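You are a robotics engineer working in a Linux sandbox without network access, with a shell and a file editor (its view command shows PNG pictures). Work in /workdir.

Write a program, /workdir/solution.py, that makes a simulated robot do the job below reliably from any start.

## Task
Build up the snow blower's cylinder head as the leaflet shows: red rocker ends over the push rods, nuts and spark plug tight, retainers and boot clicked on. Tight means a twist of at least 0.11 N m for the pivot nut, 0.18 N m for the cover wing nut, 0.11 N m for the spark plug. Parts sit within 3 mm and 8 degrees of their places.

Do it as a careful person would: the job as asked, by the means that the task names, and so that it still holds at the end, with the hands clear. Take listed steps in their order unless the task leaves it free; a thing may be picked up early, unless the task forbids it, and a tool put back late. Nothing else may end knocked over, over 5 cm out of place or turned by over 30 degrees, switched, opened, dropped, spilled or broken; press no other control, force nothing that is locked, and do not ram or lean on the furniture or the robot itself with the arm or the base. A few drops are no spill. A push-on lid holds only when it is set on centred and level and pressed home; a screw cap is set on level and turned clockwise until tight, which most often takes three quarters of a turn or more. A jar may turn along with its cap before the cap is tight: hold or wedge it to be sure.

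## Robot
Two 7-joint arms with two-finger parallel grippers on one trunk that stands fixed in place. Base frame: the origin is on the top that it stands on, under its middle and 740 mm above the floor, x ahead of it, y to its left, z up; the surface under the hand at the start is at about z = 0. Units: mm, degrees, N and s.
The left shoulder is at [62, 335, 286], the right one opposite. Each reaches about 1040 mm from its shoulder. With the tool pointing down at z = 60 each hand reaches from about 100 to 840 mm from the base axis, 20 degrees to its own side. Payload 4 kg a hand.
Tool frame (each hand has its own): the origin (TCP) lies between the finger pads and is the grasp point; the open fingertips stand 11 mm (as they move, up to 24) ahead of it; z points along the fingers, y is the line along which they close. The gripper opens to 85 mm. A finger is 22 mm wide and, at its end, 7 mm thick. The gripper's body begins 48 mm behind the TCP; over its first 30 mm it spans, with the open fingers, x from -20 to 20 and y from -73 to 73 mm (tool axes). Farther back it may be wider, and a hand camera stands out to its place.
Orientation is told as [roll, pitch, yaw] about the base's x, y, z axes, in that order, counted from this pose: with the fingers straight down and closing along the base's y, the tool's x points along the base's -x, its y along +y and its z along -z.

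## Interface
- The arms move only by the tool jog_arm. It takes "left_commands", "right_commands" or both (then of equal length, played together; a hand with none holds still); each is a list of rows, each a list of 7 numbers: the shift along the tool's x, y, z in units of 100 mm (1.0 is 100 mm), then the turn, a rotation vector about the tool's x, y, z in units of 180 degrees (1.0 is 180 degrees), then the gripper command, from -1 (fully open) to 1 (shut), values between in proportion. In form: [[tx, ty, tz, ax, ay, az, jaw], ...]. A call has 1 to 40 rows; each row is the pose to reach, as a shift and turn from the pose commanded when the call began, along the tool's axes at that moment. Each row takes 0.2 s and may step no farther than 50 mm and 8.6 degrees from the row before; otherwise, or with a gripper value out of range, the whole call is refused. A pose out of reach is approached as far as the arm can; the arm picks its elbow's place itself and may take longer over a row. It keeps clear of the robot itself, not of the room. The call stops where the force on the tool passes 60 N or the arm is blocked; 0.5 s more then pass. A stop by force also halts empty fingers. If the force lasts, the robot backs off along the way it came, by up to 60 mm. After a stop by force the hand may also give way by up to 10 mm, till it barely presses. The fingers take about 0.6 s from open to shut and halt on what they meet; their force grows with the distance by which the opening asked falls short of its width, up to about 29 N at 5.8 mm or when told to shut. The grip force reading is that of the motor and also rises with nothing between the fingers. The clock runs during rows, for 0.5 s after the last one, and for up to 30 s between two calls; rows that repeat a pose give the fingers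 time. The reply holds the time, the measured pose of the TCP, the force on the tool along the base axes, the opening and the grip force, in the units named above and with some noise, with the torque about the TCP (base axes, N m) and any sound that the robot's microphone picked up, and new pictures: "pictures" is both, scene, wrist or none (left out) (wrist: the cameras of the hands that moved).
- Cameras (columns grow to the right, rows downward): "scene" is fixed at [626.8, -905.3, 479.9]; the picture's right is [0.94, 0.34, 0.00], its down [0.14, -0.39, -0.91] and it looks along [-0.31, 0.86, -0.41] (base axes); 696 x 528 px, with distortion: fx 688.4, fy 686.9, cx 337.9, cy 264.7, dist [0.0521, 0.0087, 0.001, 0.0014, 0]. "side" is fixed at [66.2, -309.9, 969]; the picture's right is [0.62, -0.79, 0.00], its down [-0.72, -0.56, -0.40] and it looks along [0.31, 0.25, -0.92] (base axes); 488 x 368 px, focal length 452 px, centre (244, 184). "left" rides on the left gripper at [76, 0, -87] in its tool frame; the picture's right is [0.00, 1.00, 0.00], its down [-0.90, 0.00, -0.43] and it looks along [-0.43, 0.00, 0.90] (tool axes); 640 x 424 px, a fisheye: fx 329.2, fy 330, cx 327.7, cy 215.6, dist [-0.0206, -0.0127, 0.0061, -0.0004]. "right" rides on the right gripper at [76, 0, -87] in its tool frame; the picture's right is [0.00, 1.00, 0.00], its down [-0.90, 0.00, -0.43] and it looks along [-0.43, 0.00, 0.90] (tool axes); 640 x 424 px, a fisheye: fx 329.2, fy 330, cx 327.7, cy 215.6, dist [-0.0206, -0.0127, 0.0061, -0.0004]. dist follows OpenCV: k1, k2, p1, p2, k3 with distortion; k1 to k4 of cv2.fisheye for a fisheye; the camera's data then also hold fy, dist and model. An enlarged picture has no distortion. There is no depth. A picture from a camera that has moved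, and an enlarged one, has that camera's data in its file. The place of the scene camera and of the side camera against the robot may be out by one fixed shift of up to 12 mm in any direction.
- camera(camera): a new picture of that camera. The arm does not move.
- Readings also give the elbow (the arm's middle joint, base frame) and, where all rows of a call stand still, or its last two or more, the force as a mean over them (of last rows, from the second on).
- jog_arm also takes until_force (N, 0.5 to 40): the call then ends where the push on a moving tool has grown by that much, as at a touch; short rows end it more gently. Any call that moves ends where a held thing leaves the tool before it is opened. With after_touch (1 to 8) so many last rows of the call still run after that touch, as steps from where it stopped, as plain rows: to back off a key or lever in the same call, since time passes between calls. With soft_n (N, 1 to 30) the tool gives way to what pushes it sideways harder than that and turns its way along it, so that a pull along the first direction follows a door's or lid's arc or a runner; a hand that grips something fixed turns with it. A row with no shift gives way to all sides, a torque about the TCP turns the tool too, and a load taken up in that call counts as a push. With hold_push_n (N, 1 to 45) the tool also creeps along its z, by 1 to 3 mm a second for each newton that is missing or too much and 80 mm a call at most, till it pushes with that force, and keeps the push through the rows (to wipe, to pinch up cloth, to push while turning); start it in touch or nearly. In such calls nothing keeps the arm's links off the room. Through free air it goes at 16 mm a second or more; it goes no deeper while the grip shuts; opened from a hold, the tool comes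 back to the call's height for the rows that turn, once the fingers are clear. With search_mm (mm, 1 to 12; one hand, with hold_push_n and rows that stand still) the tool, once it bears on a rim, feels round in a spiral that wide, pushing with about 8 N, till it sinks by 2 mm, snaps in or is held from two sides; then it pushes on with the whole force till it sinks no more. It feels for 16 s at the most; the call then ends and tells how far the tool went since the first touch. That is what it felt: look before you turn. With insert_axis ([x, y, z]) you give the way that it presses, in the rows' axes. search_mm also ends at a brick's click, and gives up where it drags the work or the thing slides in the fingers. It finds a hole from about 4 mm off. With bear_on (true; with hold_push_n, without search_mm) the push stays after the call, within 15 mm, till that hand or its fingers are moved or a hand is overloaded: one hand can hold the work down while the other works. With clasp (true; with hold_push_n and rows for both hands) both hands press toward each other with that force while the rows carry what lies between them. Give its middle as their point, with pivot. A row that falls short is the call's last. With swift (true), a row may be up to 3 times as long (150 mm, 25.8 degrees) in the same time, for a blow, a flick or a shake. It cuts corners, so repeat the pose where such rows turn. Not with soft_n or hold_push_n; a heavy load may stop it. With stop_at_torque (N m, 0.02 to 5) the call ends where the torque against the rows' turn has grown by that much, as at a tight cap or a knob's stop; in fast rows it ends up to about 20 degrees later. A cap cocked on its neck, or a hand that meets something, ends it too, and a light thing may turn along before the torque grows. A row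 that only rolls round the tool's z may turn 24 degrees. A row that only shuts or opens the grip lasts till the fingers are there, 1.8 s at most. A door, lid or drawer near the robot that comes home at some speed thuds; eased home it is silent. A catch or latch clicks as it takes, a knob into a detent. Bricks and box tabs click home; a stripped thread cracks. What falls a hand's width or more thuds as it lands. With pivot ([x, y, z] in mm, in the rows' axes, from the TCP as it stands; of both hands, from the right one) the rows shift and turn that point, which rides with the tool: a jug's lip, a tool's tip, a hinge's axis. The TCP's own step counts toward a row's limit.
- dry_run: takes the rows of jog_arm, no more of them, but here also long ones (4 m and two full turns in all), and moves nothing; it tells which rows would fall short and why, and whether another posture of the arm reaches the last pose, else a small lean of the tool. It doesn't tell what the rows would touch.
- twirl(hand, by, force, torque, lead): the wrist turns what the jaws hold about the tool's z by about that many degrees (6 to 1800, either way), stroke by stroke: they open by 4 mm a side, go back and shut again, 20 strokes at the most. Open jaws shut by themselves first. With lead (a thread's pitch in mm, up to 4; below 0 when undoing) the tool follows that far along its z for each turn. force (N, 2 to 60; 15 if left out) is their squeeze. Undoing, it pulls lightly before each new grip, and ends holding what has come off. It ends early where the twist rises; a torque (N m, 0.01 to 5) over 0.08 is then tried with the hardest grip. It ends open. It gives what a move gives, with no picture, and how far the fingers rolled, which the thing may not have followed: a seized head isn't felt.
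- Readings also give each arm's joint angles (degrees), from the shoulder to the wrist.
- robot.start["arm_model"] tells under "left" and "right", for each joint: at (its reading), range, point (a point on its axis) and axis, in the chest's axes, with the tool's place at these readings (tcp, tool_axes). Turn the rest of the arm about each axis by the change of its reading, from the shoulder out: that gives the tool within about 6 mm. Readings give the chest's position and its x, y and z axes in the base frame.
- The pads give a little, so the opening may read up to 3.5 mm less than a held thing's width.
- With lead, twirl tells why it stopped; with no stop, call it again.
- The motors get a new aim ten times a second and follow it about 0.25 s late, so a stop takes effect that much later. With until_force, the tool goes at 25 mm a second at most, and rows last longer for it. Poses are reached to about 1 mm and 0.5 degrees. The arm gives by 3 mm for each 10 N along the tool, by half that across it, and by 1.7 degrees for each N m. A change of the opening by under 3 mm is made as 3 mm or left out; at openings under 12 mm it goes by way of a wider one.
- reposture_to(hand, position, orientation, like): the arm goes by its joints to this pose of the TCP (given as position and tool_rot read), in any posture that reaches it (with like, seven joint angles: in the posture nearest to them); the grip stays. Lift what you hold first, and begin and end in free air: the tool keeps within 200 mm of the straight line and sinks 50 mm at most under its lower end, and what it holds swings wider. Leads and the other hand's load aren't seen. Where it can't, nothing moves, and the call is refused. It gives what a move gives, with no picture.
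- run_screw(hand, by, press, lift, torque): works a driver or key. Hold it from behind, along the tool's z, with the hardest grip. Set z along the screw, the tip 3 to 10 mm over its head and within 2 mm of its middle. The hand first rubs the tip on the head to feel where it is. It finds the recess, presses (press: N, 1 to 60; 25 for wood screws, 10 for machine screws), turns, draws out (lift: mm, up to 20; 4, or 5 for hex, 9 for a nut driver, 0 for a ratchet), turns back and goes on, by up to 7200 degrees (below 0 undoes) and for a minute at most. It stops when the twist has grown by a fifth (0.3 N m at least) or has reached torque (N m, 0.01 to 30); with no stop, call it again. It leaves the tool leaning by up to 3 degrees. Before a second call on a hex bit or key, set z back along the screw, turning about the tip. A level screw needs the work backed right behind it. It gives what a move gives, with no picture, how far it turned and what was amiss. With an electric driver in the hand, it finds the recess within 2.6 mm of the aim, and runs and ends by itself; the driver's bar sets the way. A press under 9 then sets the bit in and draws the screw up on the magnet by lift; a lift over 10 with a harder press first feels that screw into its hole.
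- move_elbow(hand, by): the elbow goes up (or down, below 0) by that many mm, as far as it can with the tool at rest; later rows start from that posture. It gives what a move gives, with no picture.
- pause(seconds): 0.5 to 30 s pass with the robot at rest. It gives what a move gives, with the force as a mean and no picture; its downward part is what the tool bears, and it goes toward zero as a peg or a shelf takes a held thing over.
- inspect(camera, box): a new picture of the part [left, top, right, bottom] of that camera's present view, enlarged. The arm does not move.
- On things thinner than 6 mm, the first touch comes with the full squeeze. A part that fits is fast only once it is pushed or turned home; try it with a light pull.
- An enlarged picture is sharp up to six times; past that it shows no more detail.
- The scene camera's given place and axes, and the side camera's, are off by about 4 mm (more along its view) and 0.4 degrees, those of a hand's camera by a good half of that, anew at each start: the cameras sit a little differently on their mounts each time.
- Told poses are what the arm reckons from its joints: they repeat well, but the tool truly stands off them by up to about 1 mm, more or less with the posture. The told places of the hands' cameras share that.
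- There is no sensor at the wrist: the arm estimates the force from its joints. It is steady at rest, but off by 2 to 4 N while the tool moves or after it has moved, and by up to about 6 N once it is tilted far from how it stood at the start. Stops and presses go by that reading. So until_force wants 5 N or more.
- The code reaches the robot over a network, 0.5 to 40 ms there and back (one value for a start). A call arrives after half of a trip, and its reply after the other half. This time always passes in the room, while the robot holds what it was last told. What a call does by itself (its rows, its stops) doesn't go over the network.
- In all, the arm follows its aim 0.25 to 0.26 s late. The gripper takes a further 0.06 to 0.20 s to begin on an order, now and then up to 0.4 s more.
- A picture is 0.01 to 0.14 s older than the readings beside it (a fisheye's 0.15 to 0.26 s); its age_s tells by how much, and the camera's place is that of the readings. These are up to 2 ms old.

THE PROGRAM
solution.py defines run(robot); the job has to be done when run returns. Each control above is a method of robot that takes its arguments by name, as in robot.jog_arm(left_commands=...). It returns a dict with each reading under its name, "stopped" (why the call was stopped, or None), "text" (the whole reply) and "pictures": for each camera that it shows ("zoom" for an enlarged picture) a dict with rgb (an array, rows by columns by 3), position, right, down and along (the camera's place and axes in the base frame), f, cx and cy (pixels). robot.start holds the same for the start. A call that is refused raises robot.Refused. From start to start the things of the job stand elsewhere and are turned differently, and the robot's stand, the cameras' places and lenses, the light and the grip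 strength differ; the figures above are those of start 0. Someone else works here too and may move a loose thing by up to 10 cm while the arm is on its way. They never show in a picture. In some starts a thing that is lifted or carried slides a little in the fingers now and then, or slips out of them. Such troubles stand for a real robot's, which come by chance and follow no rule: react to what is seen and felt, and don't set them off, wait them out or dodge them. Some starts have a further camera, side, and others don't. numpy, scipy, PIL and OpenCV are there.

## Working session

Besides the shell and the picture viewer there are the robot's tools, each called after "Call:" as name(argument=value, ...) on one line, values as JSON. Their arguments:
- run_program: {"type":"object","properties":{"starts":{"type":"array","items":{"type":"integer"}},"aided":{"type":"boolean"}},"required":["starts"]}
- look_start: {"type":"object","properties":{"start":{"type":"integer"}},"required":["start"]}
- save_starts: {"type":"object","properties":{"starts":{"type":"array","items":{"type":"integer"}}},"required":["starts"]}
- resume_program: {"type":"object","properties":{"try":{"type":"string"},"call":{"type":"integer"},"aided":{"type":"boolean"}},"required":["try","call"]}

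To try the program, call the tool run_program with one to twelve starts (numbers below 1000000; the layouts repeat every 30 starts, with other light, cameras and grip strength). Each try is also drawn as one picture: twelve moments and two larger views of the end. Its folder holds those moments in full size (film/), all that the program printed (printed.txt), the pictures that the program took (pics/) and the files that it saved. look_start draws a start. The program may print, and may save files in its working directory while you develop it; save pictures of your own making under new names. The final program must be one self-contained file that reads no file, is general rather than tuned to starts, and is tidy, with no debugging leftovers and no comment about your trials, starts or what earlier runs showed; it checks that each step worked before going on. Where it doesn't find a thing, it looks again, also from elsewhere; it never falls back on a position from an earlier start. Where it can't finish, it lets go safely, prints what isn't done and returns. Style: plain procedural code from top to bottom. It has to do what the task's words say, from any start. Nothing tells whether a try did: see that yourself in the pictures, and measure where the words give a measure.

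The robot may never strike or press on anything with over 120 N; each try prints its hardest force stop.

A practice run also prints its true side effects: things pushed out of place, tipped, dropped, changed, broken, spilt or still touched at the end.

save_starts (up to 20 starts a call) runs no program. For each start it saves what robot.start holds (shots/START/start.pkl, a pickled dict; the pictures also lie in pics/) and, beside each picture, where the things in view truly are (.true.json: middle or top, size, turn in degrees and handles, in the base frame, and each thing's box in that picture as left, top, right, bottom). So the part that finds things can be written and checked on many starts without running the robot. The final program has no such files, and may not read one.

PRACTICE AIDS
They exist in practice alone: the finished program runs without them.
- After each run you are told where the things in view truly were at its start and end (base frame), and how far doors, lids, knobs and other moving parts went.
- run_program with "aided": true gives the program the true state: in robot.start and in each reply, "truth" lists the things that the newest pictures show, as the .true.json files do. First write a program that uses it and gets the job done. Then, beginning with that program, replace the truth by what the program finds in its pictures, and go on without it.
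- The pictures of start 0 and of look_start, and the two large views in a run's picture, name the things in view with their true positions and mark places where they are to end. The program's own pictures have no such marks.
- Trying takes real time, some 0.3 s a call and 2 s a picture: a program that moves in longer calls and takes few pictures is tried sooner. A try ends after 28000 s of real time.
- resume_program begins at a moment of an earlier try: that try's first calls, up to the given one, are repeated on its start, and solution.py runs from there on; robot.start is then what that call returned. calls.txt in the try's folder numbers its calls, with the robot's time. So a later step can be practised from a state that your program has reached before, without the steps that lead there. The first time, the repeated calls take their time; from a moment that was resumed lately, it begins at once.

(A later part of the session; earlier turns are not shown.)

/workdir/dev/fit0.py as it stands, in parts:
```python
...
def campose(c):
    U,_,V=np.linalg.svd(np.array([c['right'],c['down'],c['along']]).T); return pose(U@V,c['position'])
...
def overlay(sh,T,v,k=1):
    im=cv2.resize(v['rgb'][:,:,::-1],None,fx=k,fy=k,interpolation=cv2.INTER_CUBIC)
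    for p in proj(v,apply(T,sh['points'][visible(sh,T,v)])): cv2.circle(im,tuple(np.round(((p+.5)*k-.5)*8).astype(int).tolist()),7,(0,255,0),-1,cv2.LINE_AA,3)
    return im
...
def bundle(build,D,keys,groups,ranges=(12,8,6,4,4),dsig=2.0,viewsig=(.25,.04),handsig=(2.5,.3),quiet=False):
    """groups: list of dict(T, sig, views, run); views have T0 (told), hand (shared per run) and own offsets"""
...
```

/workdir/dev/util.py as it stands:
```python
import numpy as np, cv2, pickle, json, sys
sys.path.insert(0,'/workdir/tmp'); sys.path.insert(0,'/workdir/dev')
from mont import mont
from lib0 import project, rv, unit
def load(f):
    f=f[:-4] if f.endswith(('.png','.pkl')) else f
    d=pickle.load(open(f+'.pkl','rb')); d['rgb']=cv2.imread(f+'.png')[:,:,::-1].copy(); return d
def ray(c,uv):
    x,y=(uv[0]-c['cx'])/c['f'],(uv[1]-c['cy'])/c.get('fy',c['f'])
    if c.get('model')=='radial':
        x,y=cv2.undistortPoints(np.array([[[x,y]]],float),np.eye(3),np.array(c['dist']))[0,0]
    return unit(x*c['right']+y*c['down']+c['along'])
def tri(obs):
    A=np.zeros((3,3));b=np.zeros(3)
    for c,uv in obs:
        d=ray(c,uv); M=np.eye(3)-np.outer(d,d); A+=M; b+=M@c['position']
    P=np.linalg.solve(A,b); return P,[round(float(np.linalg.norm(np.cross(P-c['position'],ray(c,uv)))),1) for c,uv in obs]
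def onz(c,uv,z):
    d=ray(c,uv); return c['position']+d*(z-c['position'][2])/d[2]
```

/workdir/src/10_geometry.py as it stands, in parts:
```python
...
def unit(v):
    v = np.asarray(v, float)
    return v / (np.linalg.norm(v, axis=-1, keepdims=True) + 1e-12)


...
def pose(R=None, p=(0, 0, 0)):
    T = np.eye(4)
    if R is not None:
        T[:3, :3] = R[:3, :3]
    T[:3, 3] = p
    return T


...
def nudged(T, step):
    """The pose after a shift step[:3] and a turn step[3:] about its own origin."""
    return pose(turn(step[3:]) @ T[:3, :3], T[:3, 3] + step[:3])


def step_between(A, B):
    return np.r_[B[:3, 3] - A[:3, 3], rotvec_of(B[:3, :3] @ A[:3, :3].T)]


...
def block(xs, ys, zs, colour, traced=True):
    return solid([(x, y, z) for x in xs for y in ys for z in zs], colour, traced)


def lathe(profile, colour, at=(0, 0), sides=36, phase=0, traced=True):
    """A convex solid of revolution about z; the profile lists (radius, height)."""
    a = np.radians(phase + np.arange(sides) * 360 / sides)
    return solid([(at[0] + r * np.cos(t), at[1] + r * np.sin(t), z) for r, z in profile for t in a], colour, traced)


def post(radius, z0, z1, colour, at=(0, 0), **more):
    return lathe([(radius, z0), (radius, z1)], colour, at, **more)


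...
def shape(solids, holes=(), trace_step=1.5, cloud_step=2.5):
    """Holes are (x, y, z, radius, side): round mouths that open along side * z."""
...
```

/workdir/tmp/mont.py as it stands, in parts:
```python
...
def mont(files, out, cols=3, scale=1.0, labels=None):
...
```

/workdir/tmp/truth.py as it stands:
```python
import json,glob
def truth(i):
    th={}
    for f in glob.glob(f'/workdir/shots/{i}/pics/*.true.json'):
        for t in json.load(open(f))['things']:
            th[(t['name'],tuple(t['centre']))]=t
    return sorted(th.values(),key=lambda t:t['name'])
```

```bash
cd /workdir && cat > dev/data.py <<'E'
import sys,glob,pickle,os,time; sys.path.insert(0,'/workdir/dev')
from fit0 import *
np.set_printoptions(precision=2,suppress=True,linewidth=200)
CAMERA = pose(np.column_stack([Y, unit([-0.9026, 0, -0.4305]), unit([-0.4305, 0, 0.9026])]), (76, 0, -87))
def metas(run):
    out=[]
    for f in sorted(glob.glob(run+'/v*.pkl')):
        d=pickle.load(open(f,'rb')); d['file']=f[:-4]; out.append(d)
    return out
def oldview(d,mount=None,told=False):
    rgb=cv2.imread(d['file']+'.png')[:,:,::-1].copy(); c=d['pic']
    T=campose(c) if told else d['tool']@CAMERA
    if mount is not None: T=T@nudged(np.eye(4),mount)
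    return dict(T=T,f=c['f'],c=np.array([c['cx'],c['cy']]),img=cv2.GaussianBlur(rgb.astype(np.float32),(0,0),0.8),rgb=rgb,file=d['file'])
RUNS=sorted(glob.glob('/workdir/runs/008_*'),key=lambda r:int(r.split('start')[1]))
E
cat > dev/m_head2.py <<'E'
from data import *
D=dict(deck=50,dx=85,dy=60,bx=71,by=42,br=7.3,bz=57,px=67,pr=11.5,ph=7.25,pz=54,sy=30,ry_=30,x1=0,x2=-48,xc=-24,sz=85,sr=3,gr=6.7,gz=58,gz2=61.5,gt=3.7,tz=108,tr=3,cz=144,cr=3.,hr=3.6,rx=47,ry=49,rz=56,rt=3,qx=10.5,qy=6.6,qz=85.5,qc=91,qt=2.5)
def build(D,cs=30):
    g=type('o',(),D); S=[block((-100,100),(-75,75),(0,14),'pine',False),block((-g.dx,g.dx),(-g.dy,g.dy),(g.deck-4,g.deck),'deck'),block((-84,84),(-59,59),(14,g.deck-1),'deck',False)]; Hs=[(g.px,0,g.pz,g.ph,1)]
    S+=[post(g.br,g.deck,g.bz,'dark',(g.bx,s*g.by),sides=6,phase=30) for s in(-1,1)]
    S+=[post(g.pr,g.deck,g.pz,'deck',(g.px,0)),lathe([(g.cr,g.deck),(g.cr,g.cz-1.2),(g.cr-1.2,g.cz)],'s',(g.xc,0),24)]
    for s in(-1,1):
        S+=[block((g.xc-g.rx,g.xc+g.rx),(s*g.ry,s*(g.ry-g.rt)),(g.deck,g.rz),'deck'),block((g.xc+s*g.rx,g.xc+s*(g.rx-g.rt)),(-g.ry,g.ry),(g.deck,g.rz),'deck')]
    for x in(g.x1,g.x2):
        S+=[lathe([(g.gr,g.deck),(g.gr,g.gz),(g.gt,g.gz2)],'b',(x,-g.sy),24),lathe([(g.sr,g.deck),(g.sr,g.sz-1),(g.sr-1,g.sz)],'s',(x,-g.sy),24),lathe([(g.tr,g.qz),(g.tr,g.tz-1),(g.tr-1,g.tz)],'d',(x,0),24),block((x-g.qx,x+g.qx),(-g.qy,g.qy),(g.deck,g.qz),'deck')]
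        S+=[block((x+s*g.qx,x+s*(g.qx-g.qt)),(-g.qy,g.qy),(g.qz,g.qc),'deck') for s in(-1,1)]
        Hs.append((x,g.ry_,g.deck,g.hr,1))
    return shape(S,Hs,2.5,cs)
if __name__=='__main__':
  for told in (False,True):
    groups=[]
    for r in RUNS[:5]:
        M=metas(r)
        for h in('left','right'):
            V=[oldview(d,told=told) for d in M if d['tag']=='calib' and d['hand']==h]
            groups.append(dict(T=[d for d in M if d['tag']=='calib'][0]['things']['head']['pose'],sig=[1,1,.5,.1,.1,.5],views=V,run=r+h))
    t=time.time(); D1,hand=bundle(build,D,[k for k in D if k!='x1'],groups,(16,10,6,4,4),viewsig=(.3,.05)); print(time.time()-t)
    print(np.array([step_between(g['T0'],g['T']) for g in groups]))
    if not told:
        sh=build(D1); mont([overlay(sh,g['T'],g['views'][k],1.4) for g,k in((groups[0],0),(groups[1],2),(groups[5],1),(groups[8],3))],'/workdir/tmp/m.png',2)
E
cd dev && python3 m_head2.py
```

```text
score 0.5533798111863415 hand [[ 1.71  0.56 -1.02  0.09  0.29 -0.03]
 [ 0.13  1.05  2.09  0.12  0.15  0.11]
 [ 0.32 -0.55  3.6  -0.14  0.16 -0.  ]
 [ 2.3   1.21  5.89  0.29  0.18  0.15]
 [ 0.43  0.45 -3.57  0.13 -0.09 -0.07]
 [-1.74  0.63 -1.07 -0.12 -0.06  0.13]
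 [ 0.98 -1.27 -2.91  0.11  0.17 -0.14]
 [ 0.57  0.21 -1.26  0.11 -0.13 -0.05]
 [-0.55  3.01 -3.14 -0.    0.2   0.1 ]
 [ 0.54 -2.08  1.84 -0.08  0.02  0.02]] view rms [0.1  0.16 0.3  0.03 0.02 0.01]
{'deck': 51.17, 'dx': 84.48, 'dy': 60.8, 'bx': 70.55, 'by': 42.32, 'br': 7.39, 'bz': 56.95, 'px': 66.48, 'pr': 11.59, 'ph': 7.24, 'pz': 55.45, 'sy': 30.22, 'ry_': 30.23, 'x2': -48.31, 'xc': -24.14, 'sz': 85.69, 'sr': 2.94, 'gr': 6.78, 'gz': 58.4, 'gz2': 61.5, 'gt': 3.7, 'tz': 108.84, 'tr': 2.97, 'cz': 144.3, 'cr': 2.98, 'hr': 3.51, 'rx': 44.9, 'ry': 46.88, 'rz': 56.9, 'rt': 0.1, 'qx': 10.57, 'qy': 6.69, 'qz': 86.48, 'qc': 91.69, 'qt': 1.71}
36.0636260509491
[[-0.71  0.32  0.13  0.04 -0.01  0.12]
 [-0.22  0.09 -0.01 -0.01 -0.06  0.06]
 [ 0.21 -0.27  0.35  0.03 -0.02  0.51]
 [ 0.37 -0.5   0.16  0.09 -0.02  0.26]
 [-0.12 -0.49 -0.14 -0.06 -0.08 -0.58]
 [-0.14  0.02 -0.1  -0.   -0.08 -0.35]
 [-0.43  0.44  0.05  0.01 -0.04 -0.08]
 [-1.4   0.01 -0.01  0.03  0.04 -0.08]
 [-0.3  -0.65 -0.07 -0.04 -0.02 -0.36]
 [-0.16 -0.59  0.11 -0.01 -0.07  0.06]]
score 0.5527374121290844 hand [[ 1.66  0.3  -1.02  0.09  0.25  0.08]
 [ 0.04  0.93  1.92  0.1   0.13  0.14]
 [ 0.63 -0.84  3.63 -0.12  0.13  0.05]
 [ 2.24  0.8   5.64  0.26  0.16  0.15]
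 [ 0.64  0.19 -3.75  0.15 -0.12 -0.03]
 [-1.9   0.58 -1.44 -0.15 -0.04  0.13]
 [ 0.91 -1.58 -2.96  0.09  0.18 -0.1 ]
 [ 0.63 -0.03 -1.55  0.11 -0.12 -0.02]
 [-0.44  2.66 -3.08 -0.03  0.2   0.14]
 [ 0.65 -2.21  1.61 -0.08  0.05  0.02]] view rms [0.1  0.17 0.32 0.03 0.02 0.02]
{'deck': 51.23, 'dx': 84.48, 'dy': 60.79, 'bx': 70.56, 'by': 42.32, 'br': 7.39, 'bz': 56.99, 'px': 66.48, 'pr': 11.59, 'ph': 7.24, 'pz': 55.51, 'sy': 30.22, 'ry_': 30.24, 'x2': -48.31, 'xc': -24.15, 'sz': 85.77, 'sr': 2.94, 'gr': 6.78, 'gz': 58.46, 'gz2': 61.5, 'gt': 3.7, 'tz': 108.91, 'tr': 2.97, 'cz': 144.38, 'cr': 2.98, 'hr': 3.5, 'rx': 44.89, 'ry': 46.88, 'rz': 56.96, 'rt': 0.28, 'qx': 10.57, 'qy': 6.69, 'qz': 86.55, 'qc': 91.76, 'qt': 1.71}
32.67812204360962
[[-1.24  0.08  0.02  0.07 -0.02  0.12]
 [-0.38 -0.27 -0.02  0.01 -0.07  0.09]
 [ 0.16  0.09  0.34 -0.02 -0.04  0.49]
 [ 0.06 -0.52  0.16  0.04 -0.06  0.28]
 [-0.63 -0.62 -0.06 -0.04 -0.07 -0.57]
 [-0.35 -0.27  0.03  0.01 -0.08 -0.32]
 [-0.54  0.21  0.03  0.09 -0.02 -0.12]
 [-1.19 -0.16 -0.03  0.08  0.05 -0.09]
 [-0.41 -1.7  -0.07 -0.1   0.01 -0.44]
 [ 0.14 -1.42  0.1  -0.07 -0.04  0.03]]
```

View /workdir/tmp/m.png

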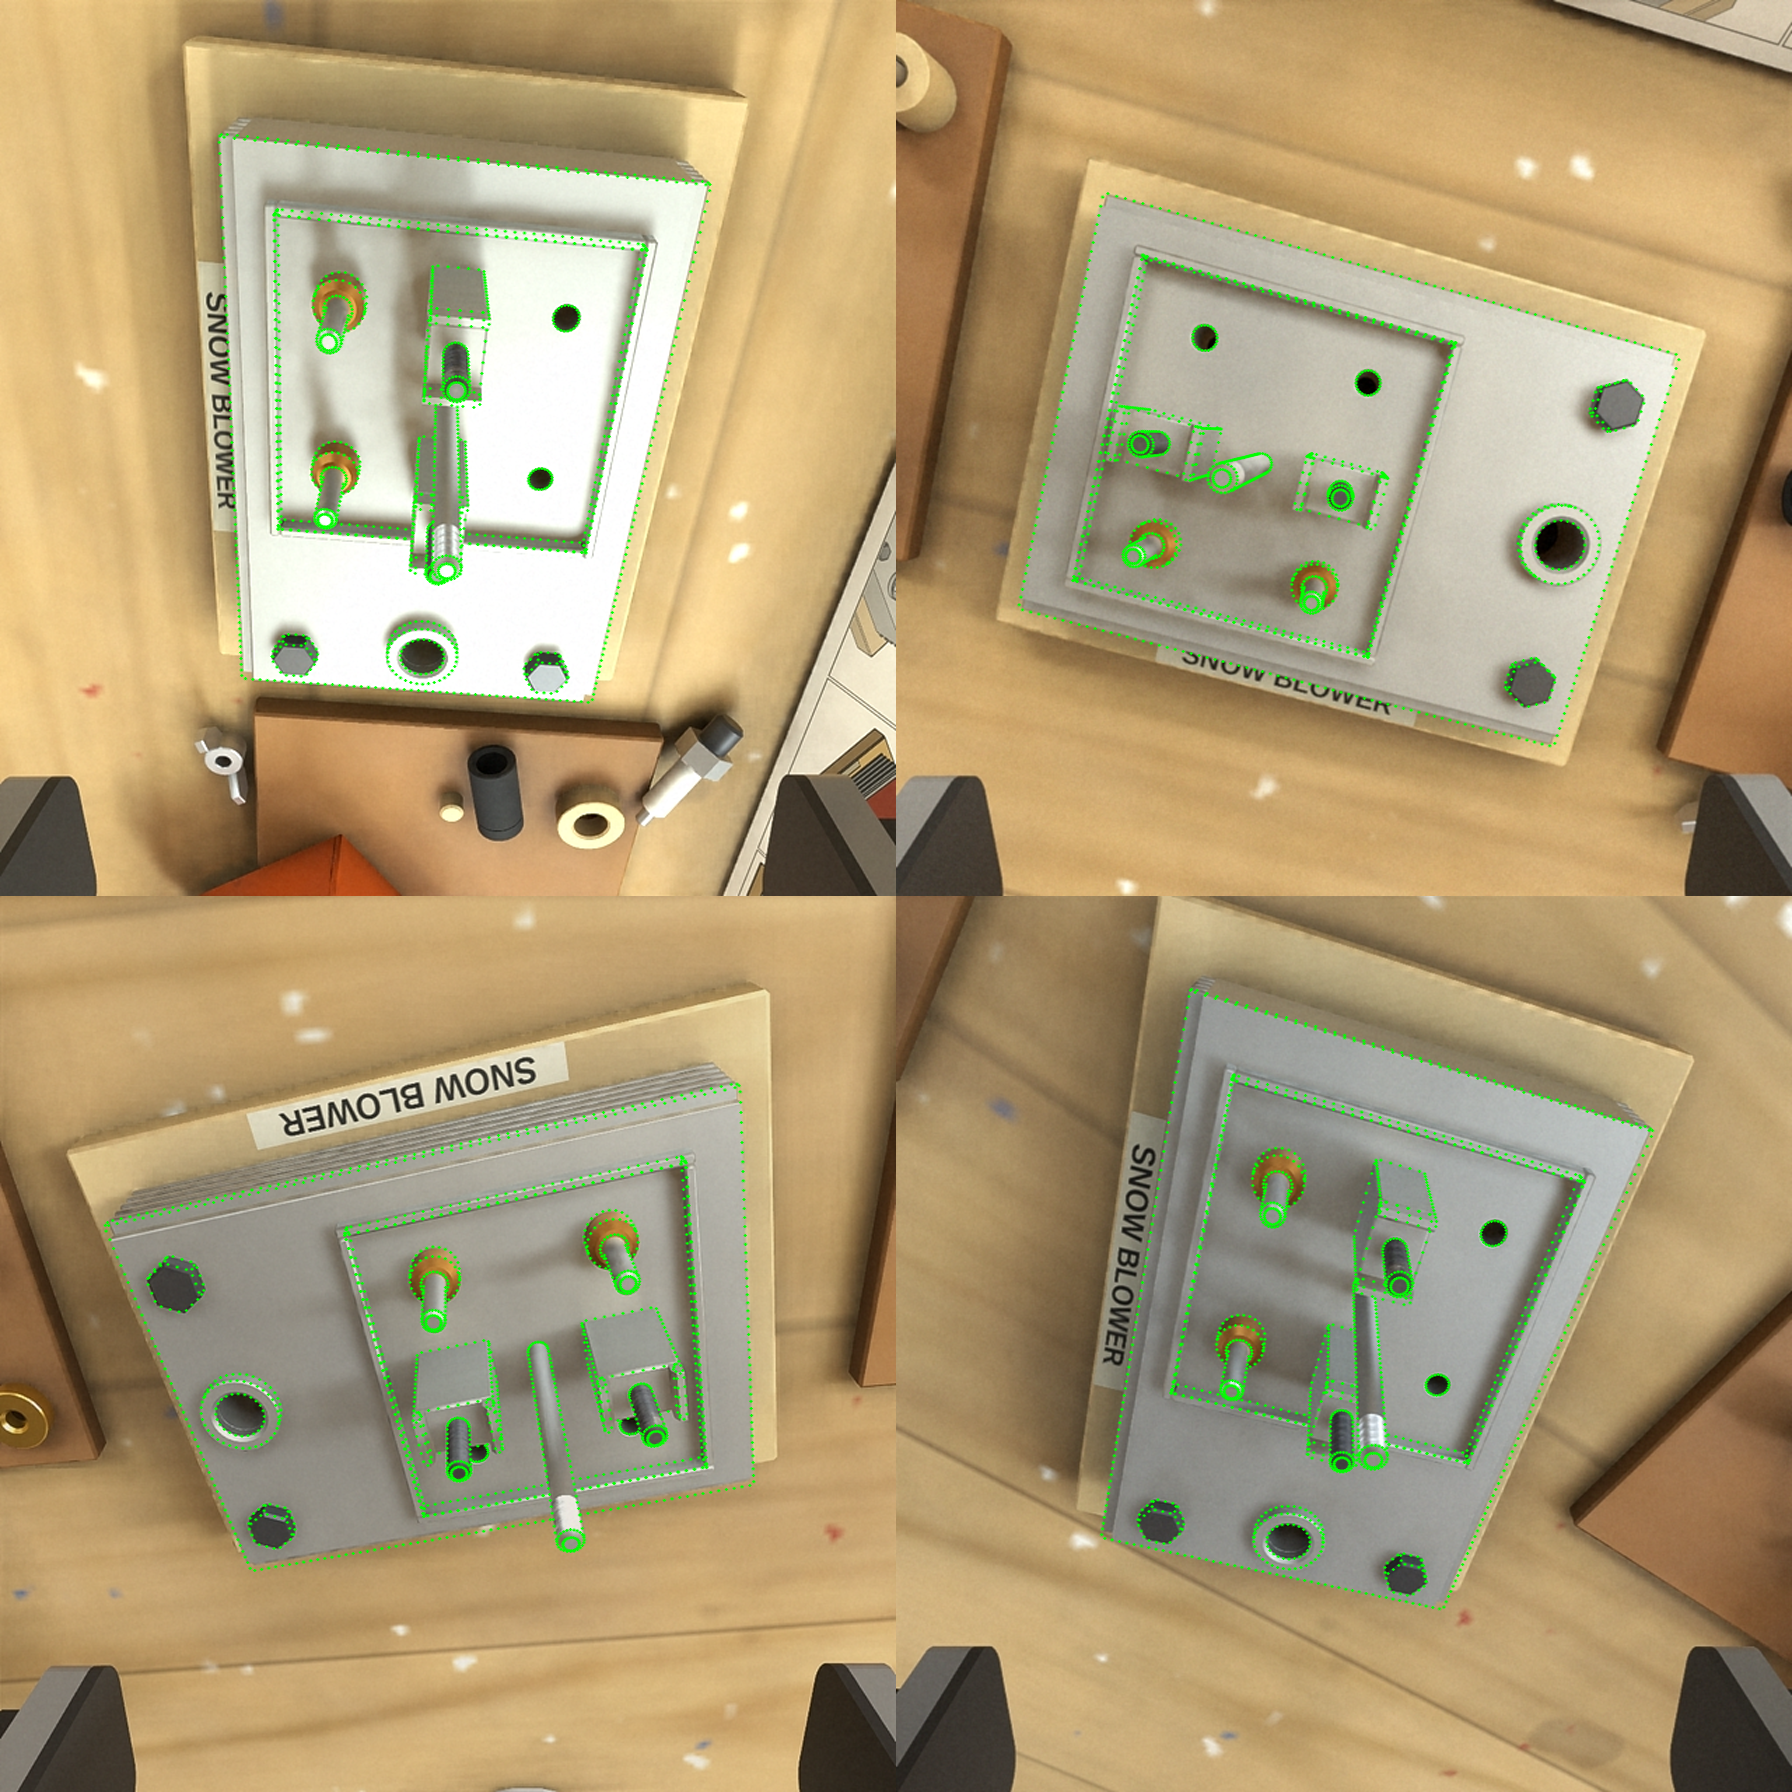

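```bash
cd /workdir/dev && python3 - <<'E'
s=open('m_head2.py').read()
s=s.replace("dy=60,","dy=56,fy=60.5,fx=84,fz=47,wx=100,wy=75,wz=14,").replace("rx=47,ry=49,rz=56,rt=3","rx=44.7,ry=46.7,rz=56,rt=2.8").replace("qt=2.5","qt=2")
s=s.replace("block((-100,100),(-75,75),(0,14),'pine',False),block((-g.dx,g.dx),(-g.dy,g.dy),(g.deck-4,g.deck),'deck'),block((-84,84),(-59,59),(14,g.deck-1),'deck',False)","block((-g.wx,g.wx),(-g.wy,g.wy),(0,g.wz),'pine'),block((-g.dx,g.dx),(-g.dy,g.dy),(14,g.deck),'deck'),block((-g.fx,g.fx),(-g.fy,g.fy),(g.fz-2,g.fz),'deck'),block((-83,83),(-59.5,59.5),(18,g.fz-1),'deck',False)")
s=s.replace("block((g.xc-g.rx,g.xc+g.rx),(s*g.ry,s*(g.ry-g.rt)),(g.deck,g.rz),'deck'),block((g.xc+s*g.rx,g.xc+s*(g.rx-g.rt)),(-g.ry,g.ry),(g.deck,g.rz),'deck')","block((g.xc-g.rx-g.rt,g.xc+g.rx+g.rt),(s*g.ry,s*(g.ry+g.rt)),(g.deck,g.rz),'deck'),block((g.xc+s*g.rx,g.xc+s*(g.rx+g.rt)),(-g.ry,g.ry),(g.deck,g.rz),'deck')")
s=s.replace("for told in (False,True)","for told in (False,)").replace("if k!='x1'","if k not in('x1','x2','xc','sy','ry_')").replace("RUNS[:5]","RUNS[3:11]").replace("(16,10,6,4,4)","(20,10,6,4,4)")
s=s.replace("mont([overlay(sh,g['T'],g['views'][k],1.4) for g,k in((groups[0],0),(groups[1],2),(groups[5],1),(groups[8],3))]","mont([overlay(sh,g['T'],g['views'][k],1.3) for g,k in((groups[2],1),(groups[7],3))]")
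open('m_head2.py','w').write(s)
E
python3 m_head2.py
```

```text
score 0.5774342556350205 hand [[ 1.29 -0.49 -2.28  0.19  0.02 -0.17]
 [-0.46 -1.67 -0.52  0.13  0.1  -0.05]
 [-2.57  0.35  3.98  0.06 -0.08  0.01]
 [-2.    2.48  3.31  0.26 -0.06 -0.06]
 [ 0.33 -0.53  0.19  0.12  0.16  0.05]
 [-0.09 -0.12 -0.48  0.08  0.07 -0.1 ]
 [-1.09 -0.14  0.72  0.2  -0.12 -0.16]
 [ 0.67  0.49  1.55 -0.11  0.14  0.05]
 [-1.34 -0.14  5.69  0.1   0.02  0.17]
 [ 0.12  0.81  7.4   0.01 -0.04  0.06]
 [ 0.69 -1.87 -0.51  0.12  0.24 -0.19]
 [ 0.41 -0.21  1.68  0.22 -0.09 -0.03]
 [-0.61  2.08  0.2   0.    0.2   0.1 ]
 [ 0.44 -3.35  5.03 -0.08  0.04  0.04]
 [ 1.88  1.35  3.45  0.14  0.01  0.13]
 [ 2.27 -0.9   2.25  0.12 -0.1   0.29]] view rms [0.13 0.22 0.22 0.03 0.03 0.03]
{'deck': 49.61, 'dx': 84.0, 'dy': 56.94, 'fy': 60.65, 'fx': 83.7, 'fz': 46.0, 'wx': 100.09, 'wy': 75.1, 'wz': 16.27, 'bx': 70.06, 'by': 42.05, 'br': 7.41, 'bz': 54.82, 'px': 66.01, 'pr': 11.54, 'ph': 7.2, 'pz': 53.62, 'sz': 83.67, 'sr': 2.92, 'gr': 6.66, 'gz': 57.18, 'gz2': 59.78, 'gt': 3.11, 'tz': 106.72, 'tr': 2.94, 'cz': 141.98, 'cr': 2.96, 'hr': 3.46, 'rx': 44.57, 'ry': 46.62, 'rz': 54.94, 'rt': 1.88, 'qx': 10.5, 'qy': 6.65, 'qz': 84.4, 'qc': 89.73, 'qt': 1.71}
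76.91884279251099
[[-0.41  0.41  0.83  0.02 -0.01  0.03]
 [-1.26 -0.01  0.47  0.02  0.03 -0.07]
 [-0.29 -0.97  0.21 -0.08 -0.05 -0.34]
 [-0.17 -0.58  0.24 -0.01 -0.05  0.05]
 [ 0.66  0.93  0.08  0.03 -0.03  0.44]
 [ 0.91  0.95  0.6   0.08 -0.04  0.38]
 [-0.04  0.07 -0.06 -0.01 -0.05 -0.3 ]
 [-0.14 -0.38  0.51 -0.01 -0.03 -0.39]
 [ 0.2   0.99  0.76  0.08 -0.    0.09]
 [-0.44  0.49  0.22 -0.04  0.02 -0.02]
 [ 0.45 -0.    0.64 -0.04 -0.07  0.03]
 [ 0.13  0.49  0.46  0.05  0.02 -0.11]
 [-0.84  0.42  0.1  -0.04  0.01 -0.45]
 [ 0.07  1.25  0.41  0.05 -0.05 -0.36]
 [-0.37 -0.27  0.35  0.    0.04 -0.02]
 [ 0.87 -0.16  0.22  0.03 -0.04  0.21]]
```

View /workdir/tmp/m.png

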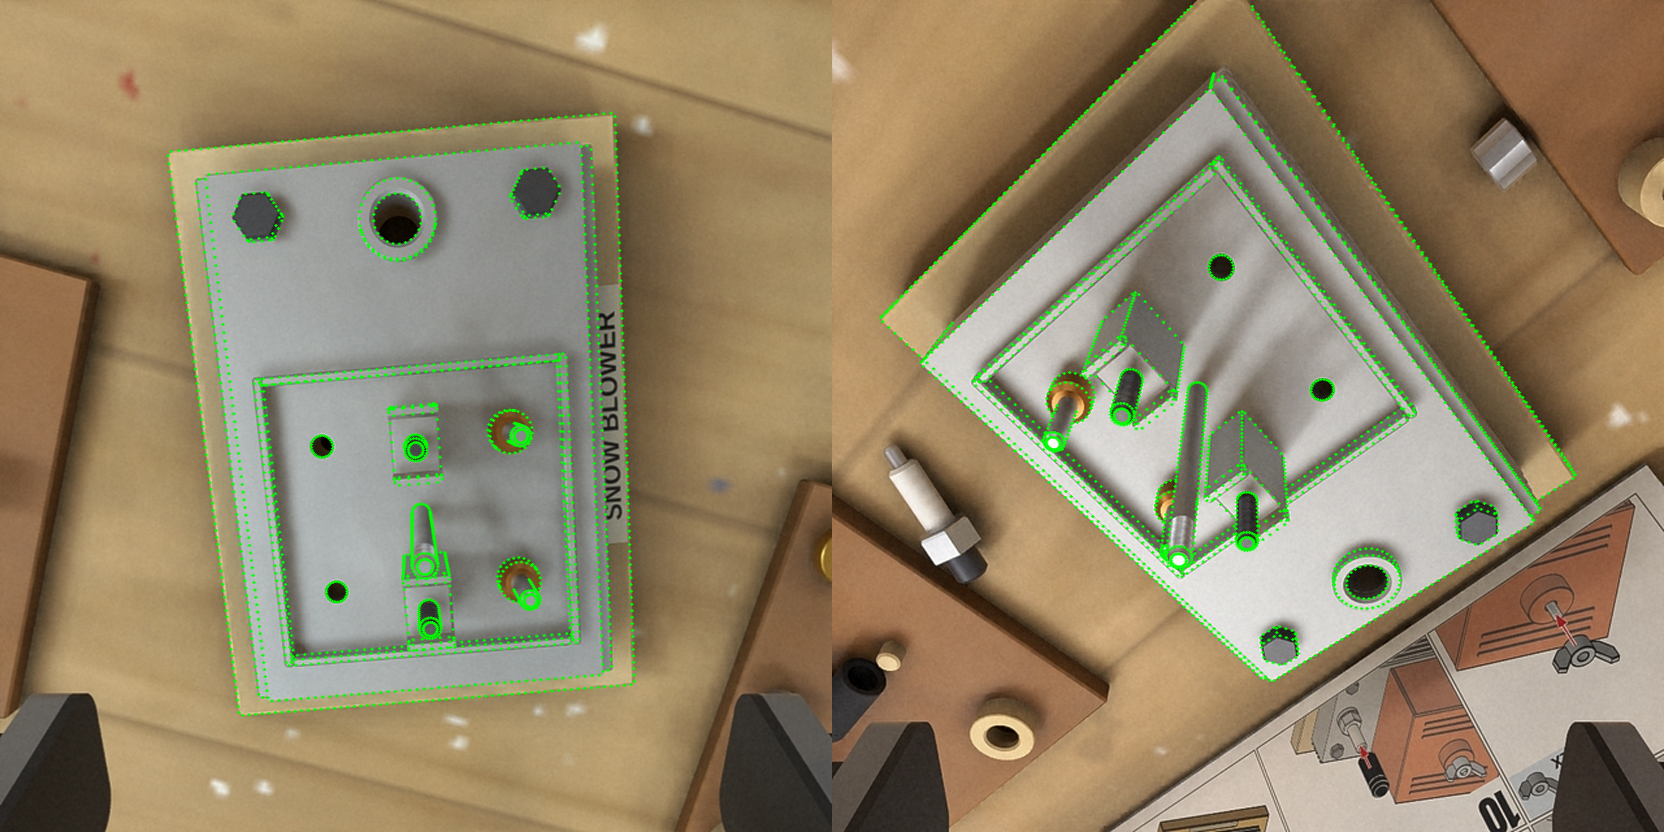

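```bash
cd /workdir && python3 - <<'E'
import sys,json,glob,collections; sys.path.insert(0,'tmp')
from truth import truth
C=collections.defaultdict(collections.Counter)
for i in range(30):
    for t in truth(i): C[t['name']][tuple(t['size'])]+=1
for k,v in C.items(): print(k,dict(v))
print(truth(0)[0])
import pickle
for s in (0,5,10,14):
    d=pickle.load(open(f'runs/008_start{s}/v005.pkl','rb')); print(d['tag'],{k:v for k,v in d['pic'].items()})
    f=pickle.load(open(f'runs/008_start{s}/fish.pkl','rb'))['pic']; print({k:v for k,v in f.items() if k in('f','fy','cx','cy','dist')})
E
```

```text
cover wing nut {(37.0, 16.0, 18.0): 30}
cylinder head {(200.0, 150.0, 144.0): 30}
parts board {(220.0, 170.0, 23.0): 16, (200.0, 170.0, 32.0): 1}
pivot nut {(17.0, 17.0, 13.0): 60}
plug boot {(20.0, 20.0, 40.0): 30}
push rod {(6.0, 6.0, 66.0): 60}
rocker arm {(14.0, 72.0, 13.0): 60}
spark plug {(20.0, 23.0, 60.0): 30}
spring retainer {(22.0, 22.0, 8.0): 60}
valve cover {(102.0, 106.0, 79.0): 30}
valve spring {(20.0, 20.0, 22.0): 60}
leaflet {(420.0, 193.0, 265.0): 13}
{'name': 'cover wing nut', 'centre': [414.0, -341.0, 9.0], 'size': [37.0, 16.0, 18.0], 'yaw': 160.0, 'tilt': 0, 'foot_top_z': [0.0, 19.0], 'box': [71, 109, 85, 135]}
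calib {'position': array([ 378.9, -125.7,  335.3]), 'right': array([-0.8678,  0.497 , -0.0021]), 'down': array([ 0.4966,  0.8669, -0.0429]), 'along': array([-0.0195, -0.0384, -0.9991]), 'f': 690.7, 'cx': 318.9, 'cy': 445.3, 'age_s': 0.256}
{'f': 329.2, 'cx': 327.7, 'cy': 215.6, 'fy': 330.0, 'dist': array([-0.0206, -0.0127,  0.0061, -0.0004])}
calib {'position': array([ 225. , -171.1,  308.9]), 'right': array([-0.0027,  1.    ,  0.0014]), 'down': array([0.8158, 0.0015, 0.5784]), 'along': array([ 0.5784,  0.0027, -0.8158]), 'f': 687.7, 'cx': 320.3, 'cy': 443.6, 'age_s': 0.23}
{'f': 329.2, 'cx': 327.7, 'cy': 215.6, 'fy': 330.0, 'dist': array([-0.0206, -0.0127,  0.0061, -0.0004])}
calib {'position': array([ 239.2, -169.4,  308. ]), 'right': array([-8.657e-01,  5.006e-01, -1.000e-04]), 'down': array([0.4068, 0.7036, 0.5827]), 'along': array([ 0.2917,  0.5044, -0.8127]), 'f': 686.7, 'cx': 320.4, 'cy': 446.2, 'age_s': 0.192}
{'f': 329.2, 'cx': 327.7, 'cy': 215.6, 'fy': 330.0, 'dist': array([-0.0206, -0.0127,  0.0061, -0.0004])}
calib {'position': array([291.5, -54.3, 335.3]), 'right': array([-8.668e-01,  4.988e-01, -2.000e-04]), 'down': array([ 0.4981,  0.8658, -0.0491]), 'along': array([-0.0242, -0.0426, -0.9988]), 'f': 691.7, 'cx': 321.8, 'cy': 441.6, 'age_s': 0.164}
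{'f': 329.2, 'cx': 327.7, 'cy': 215.6, 'fy': 330.0, 'dist': array([-0.0206, -0.0127,  0.0061, -0.0004])}
```

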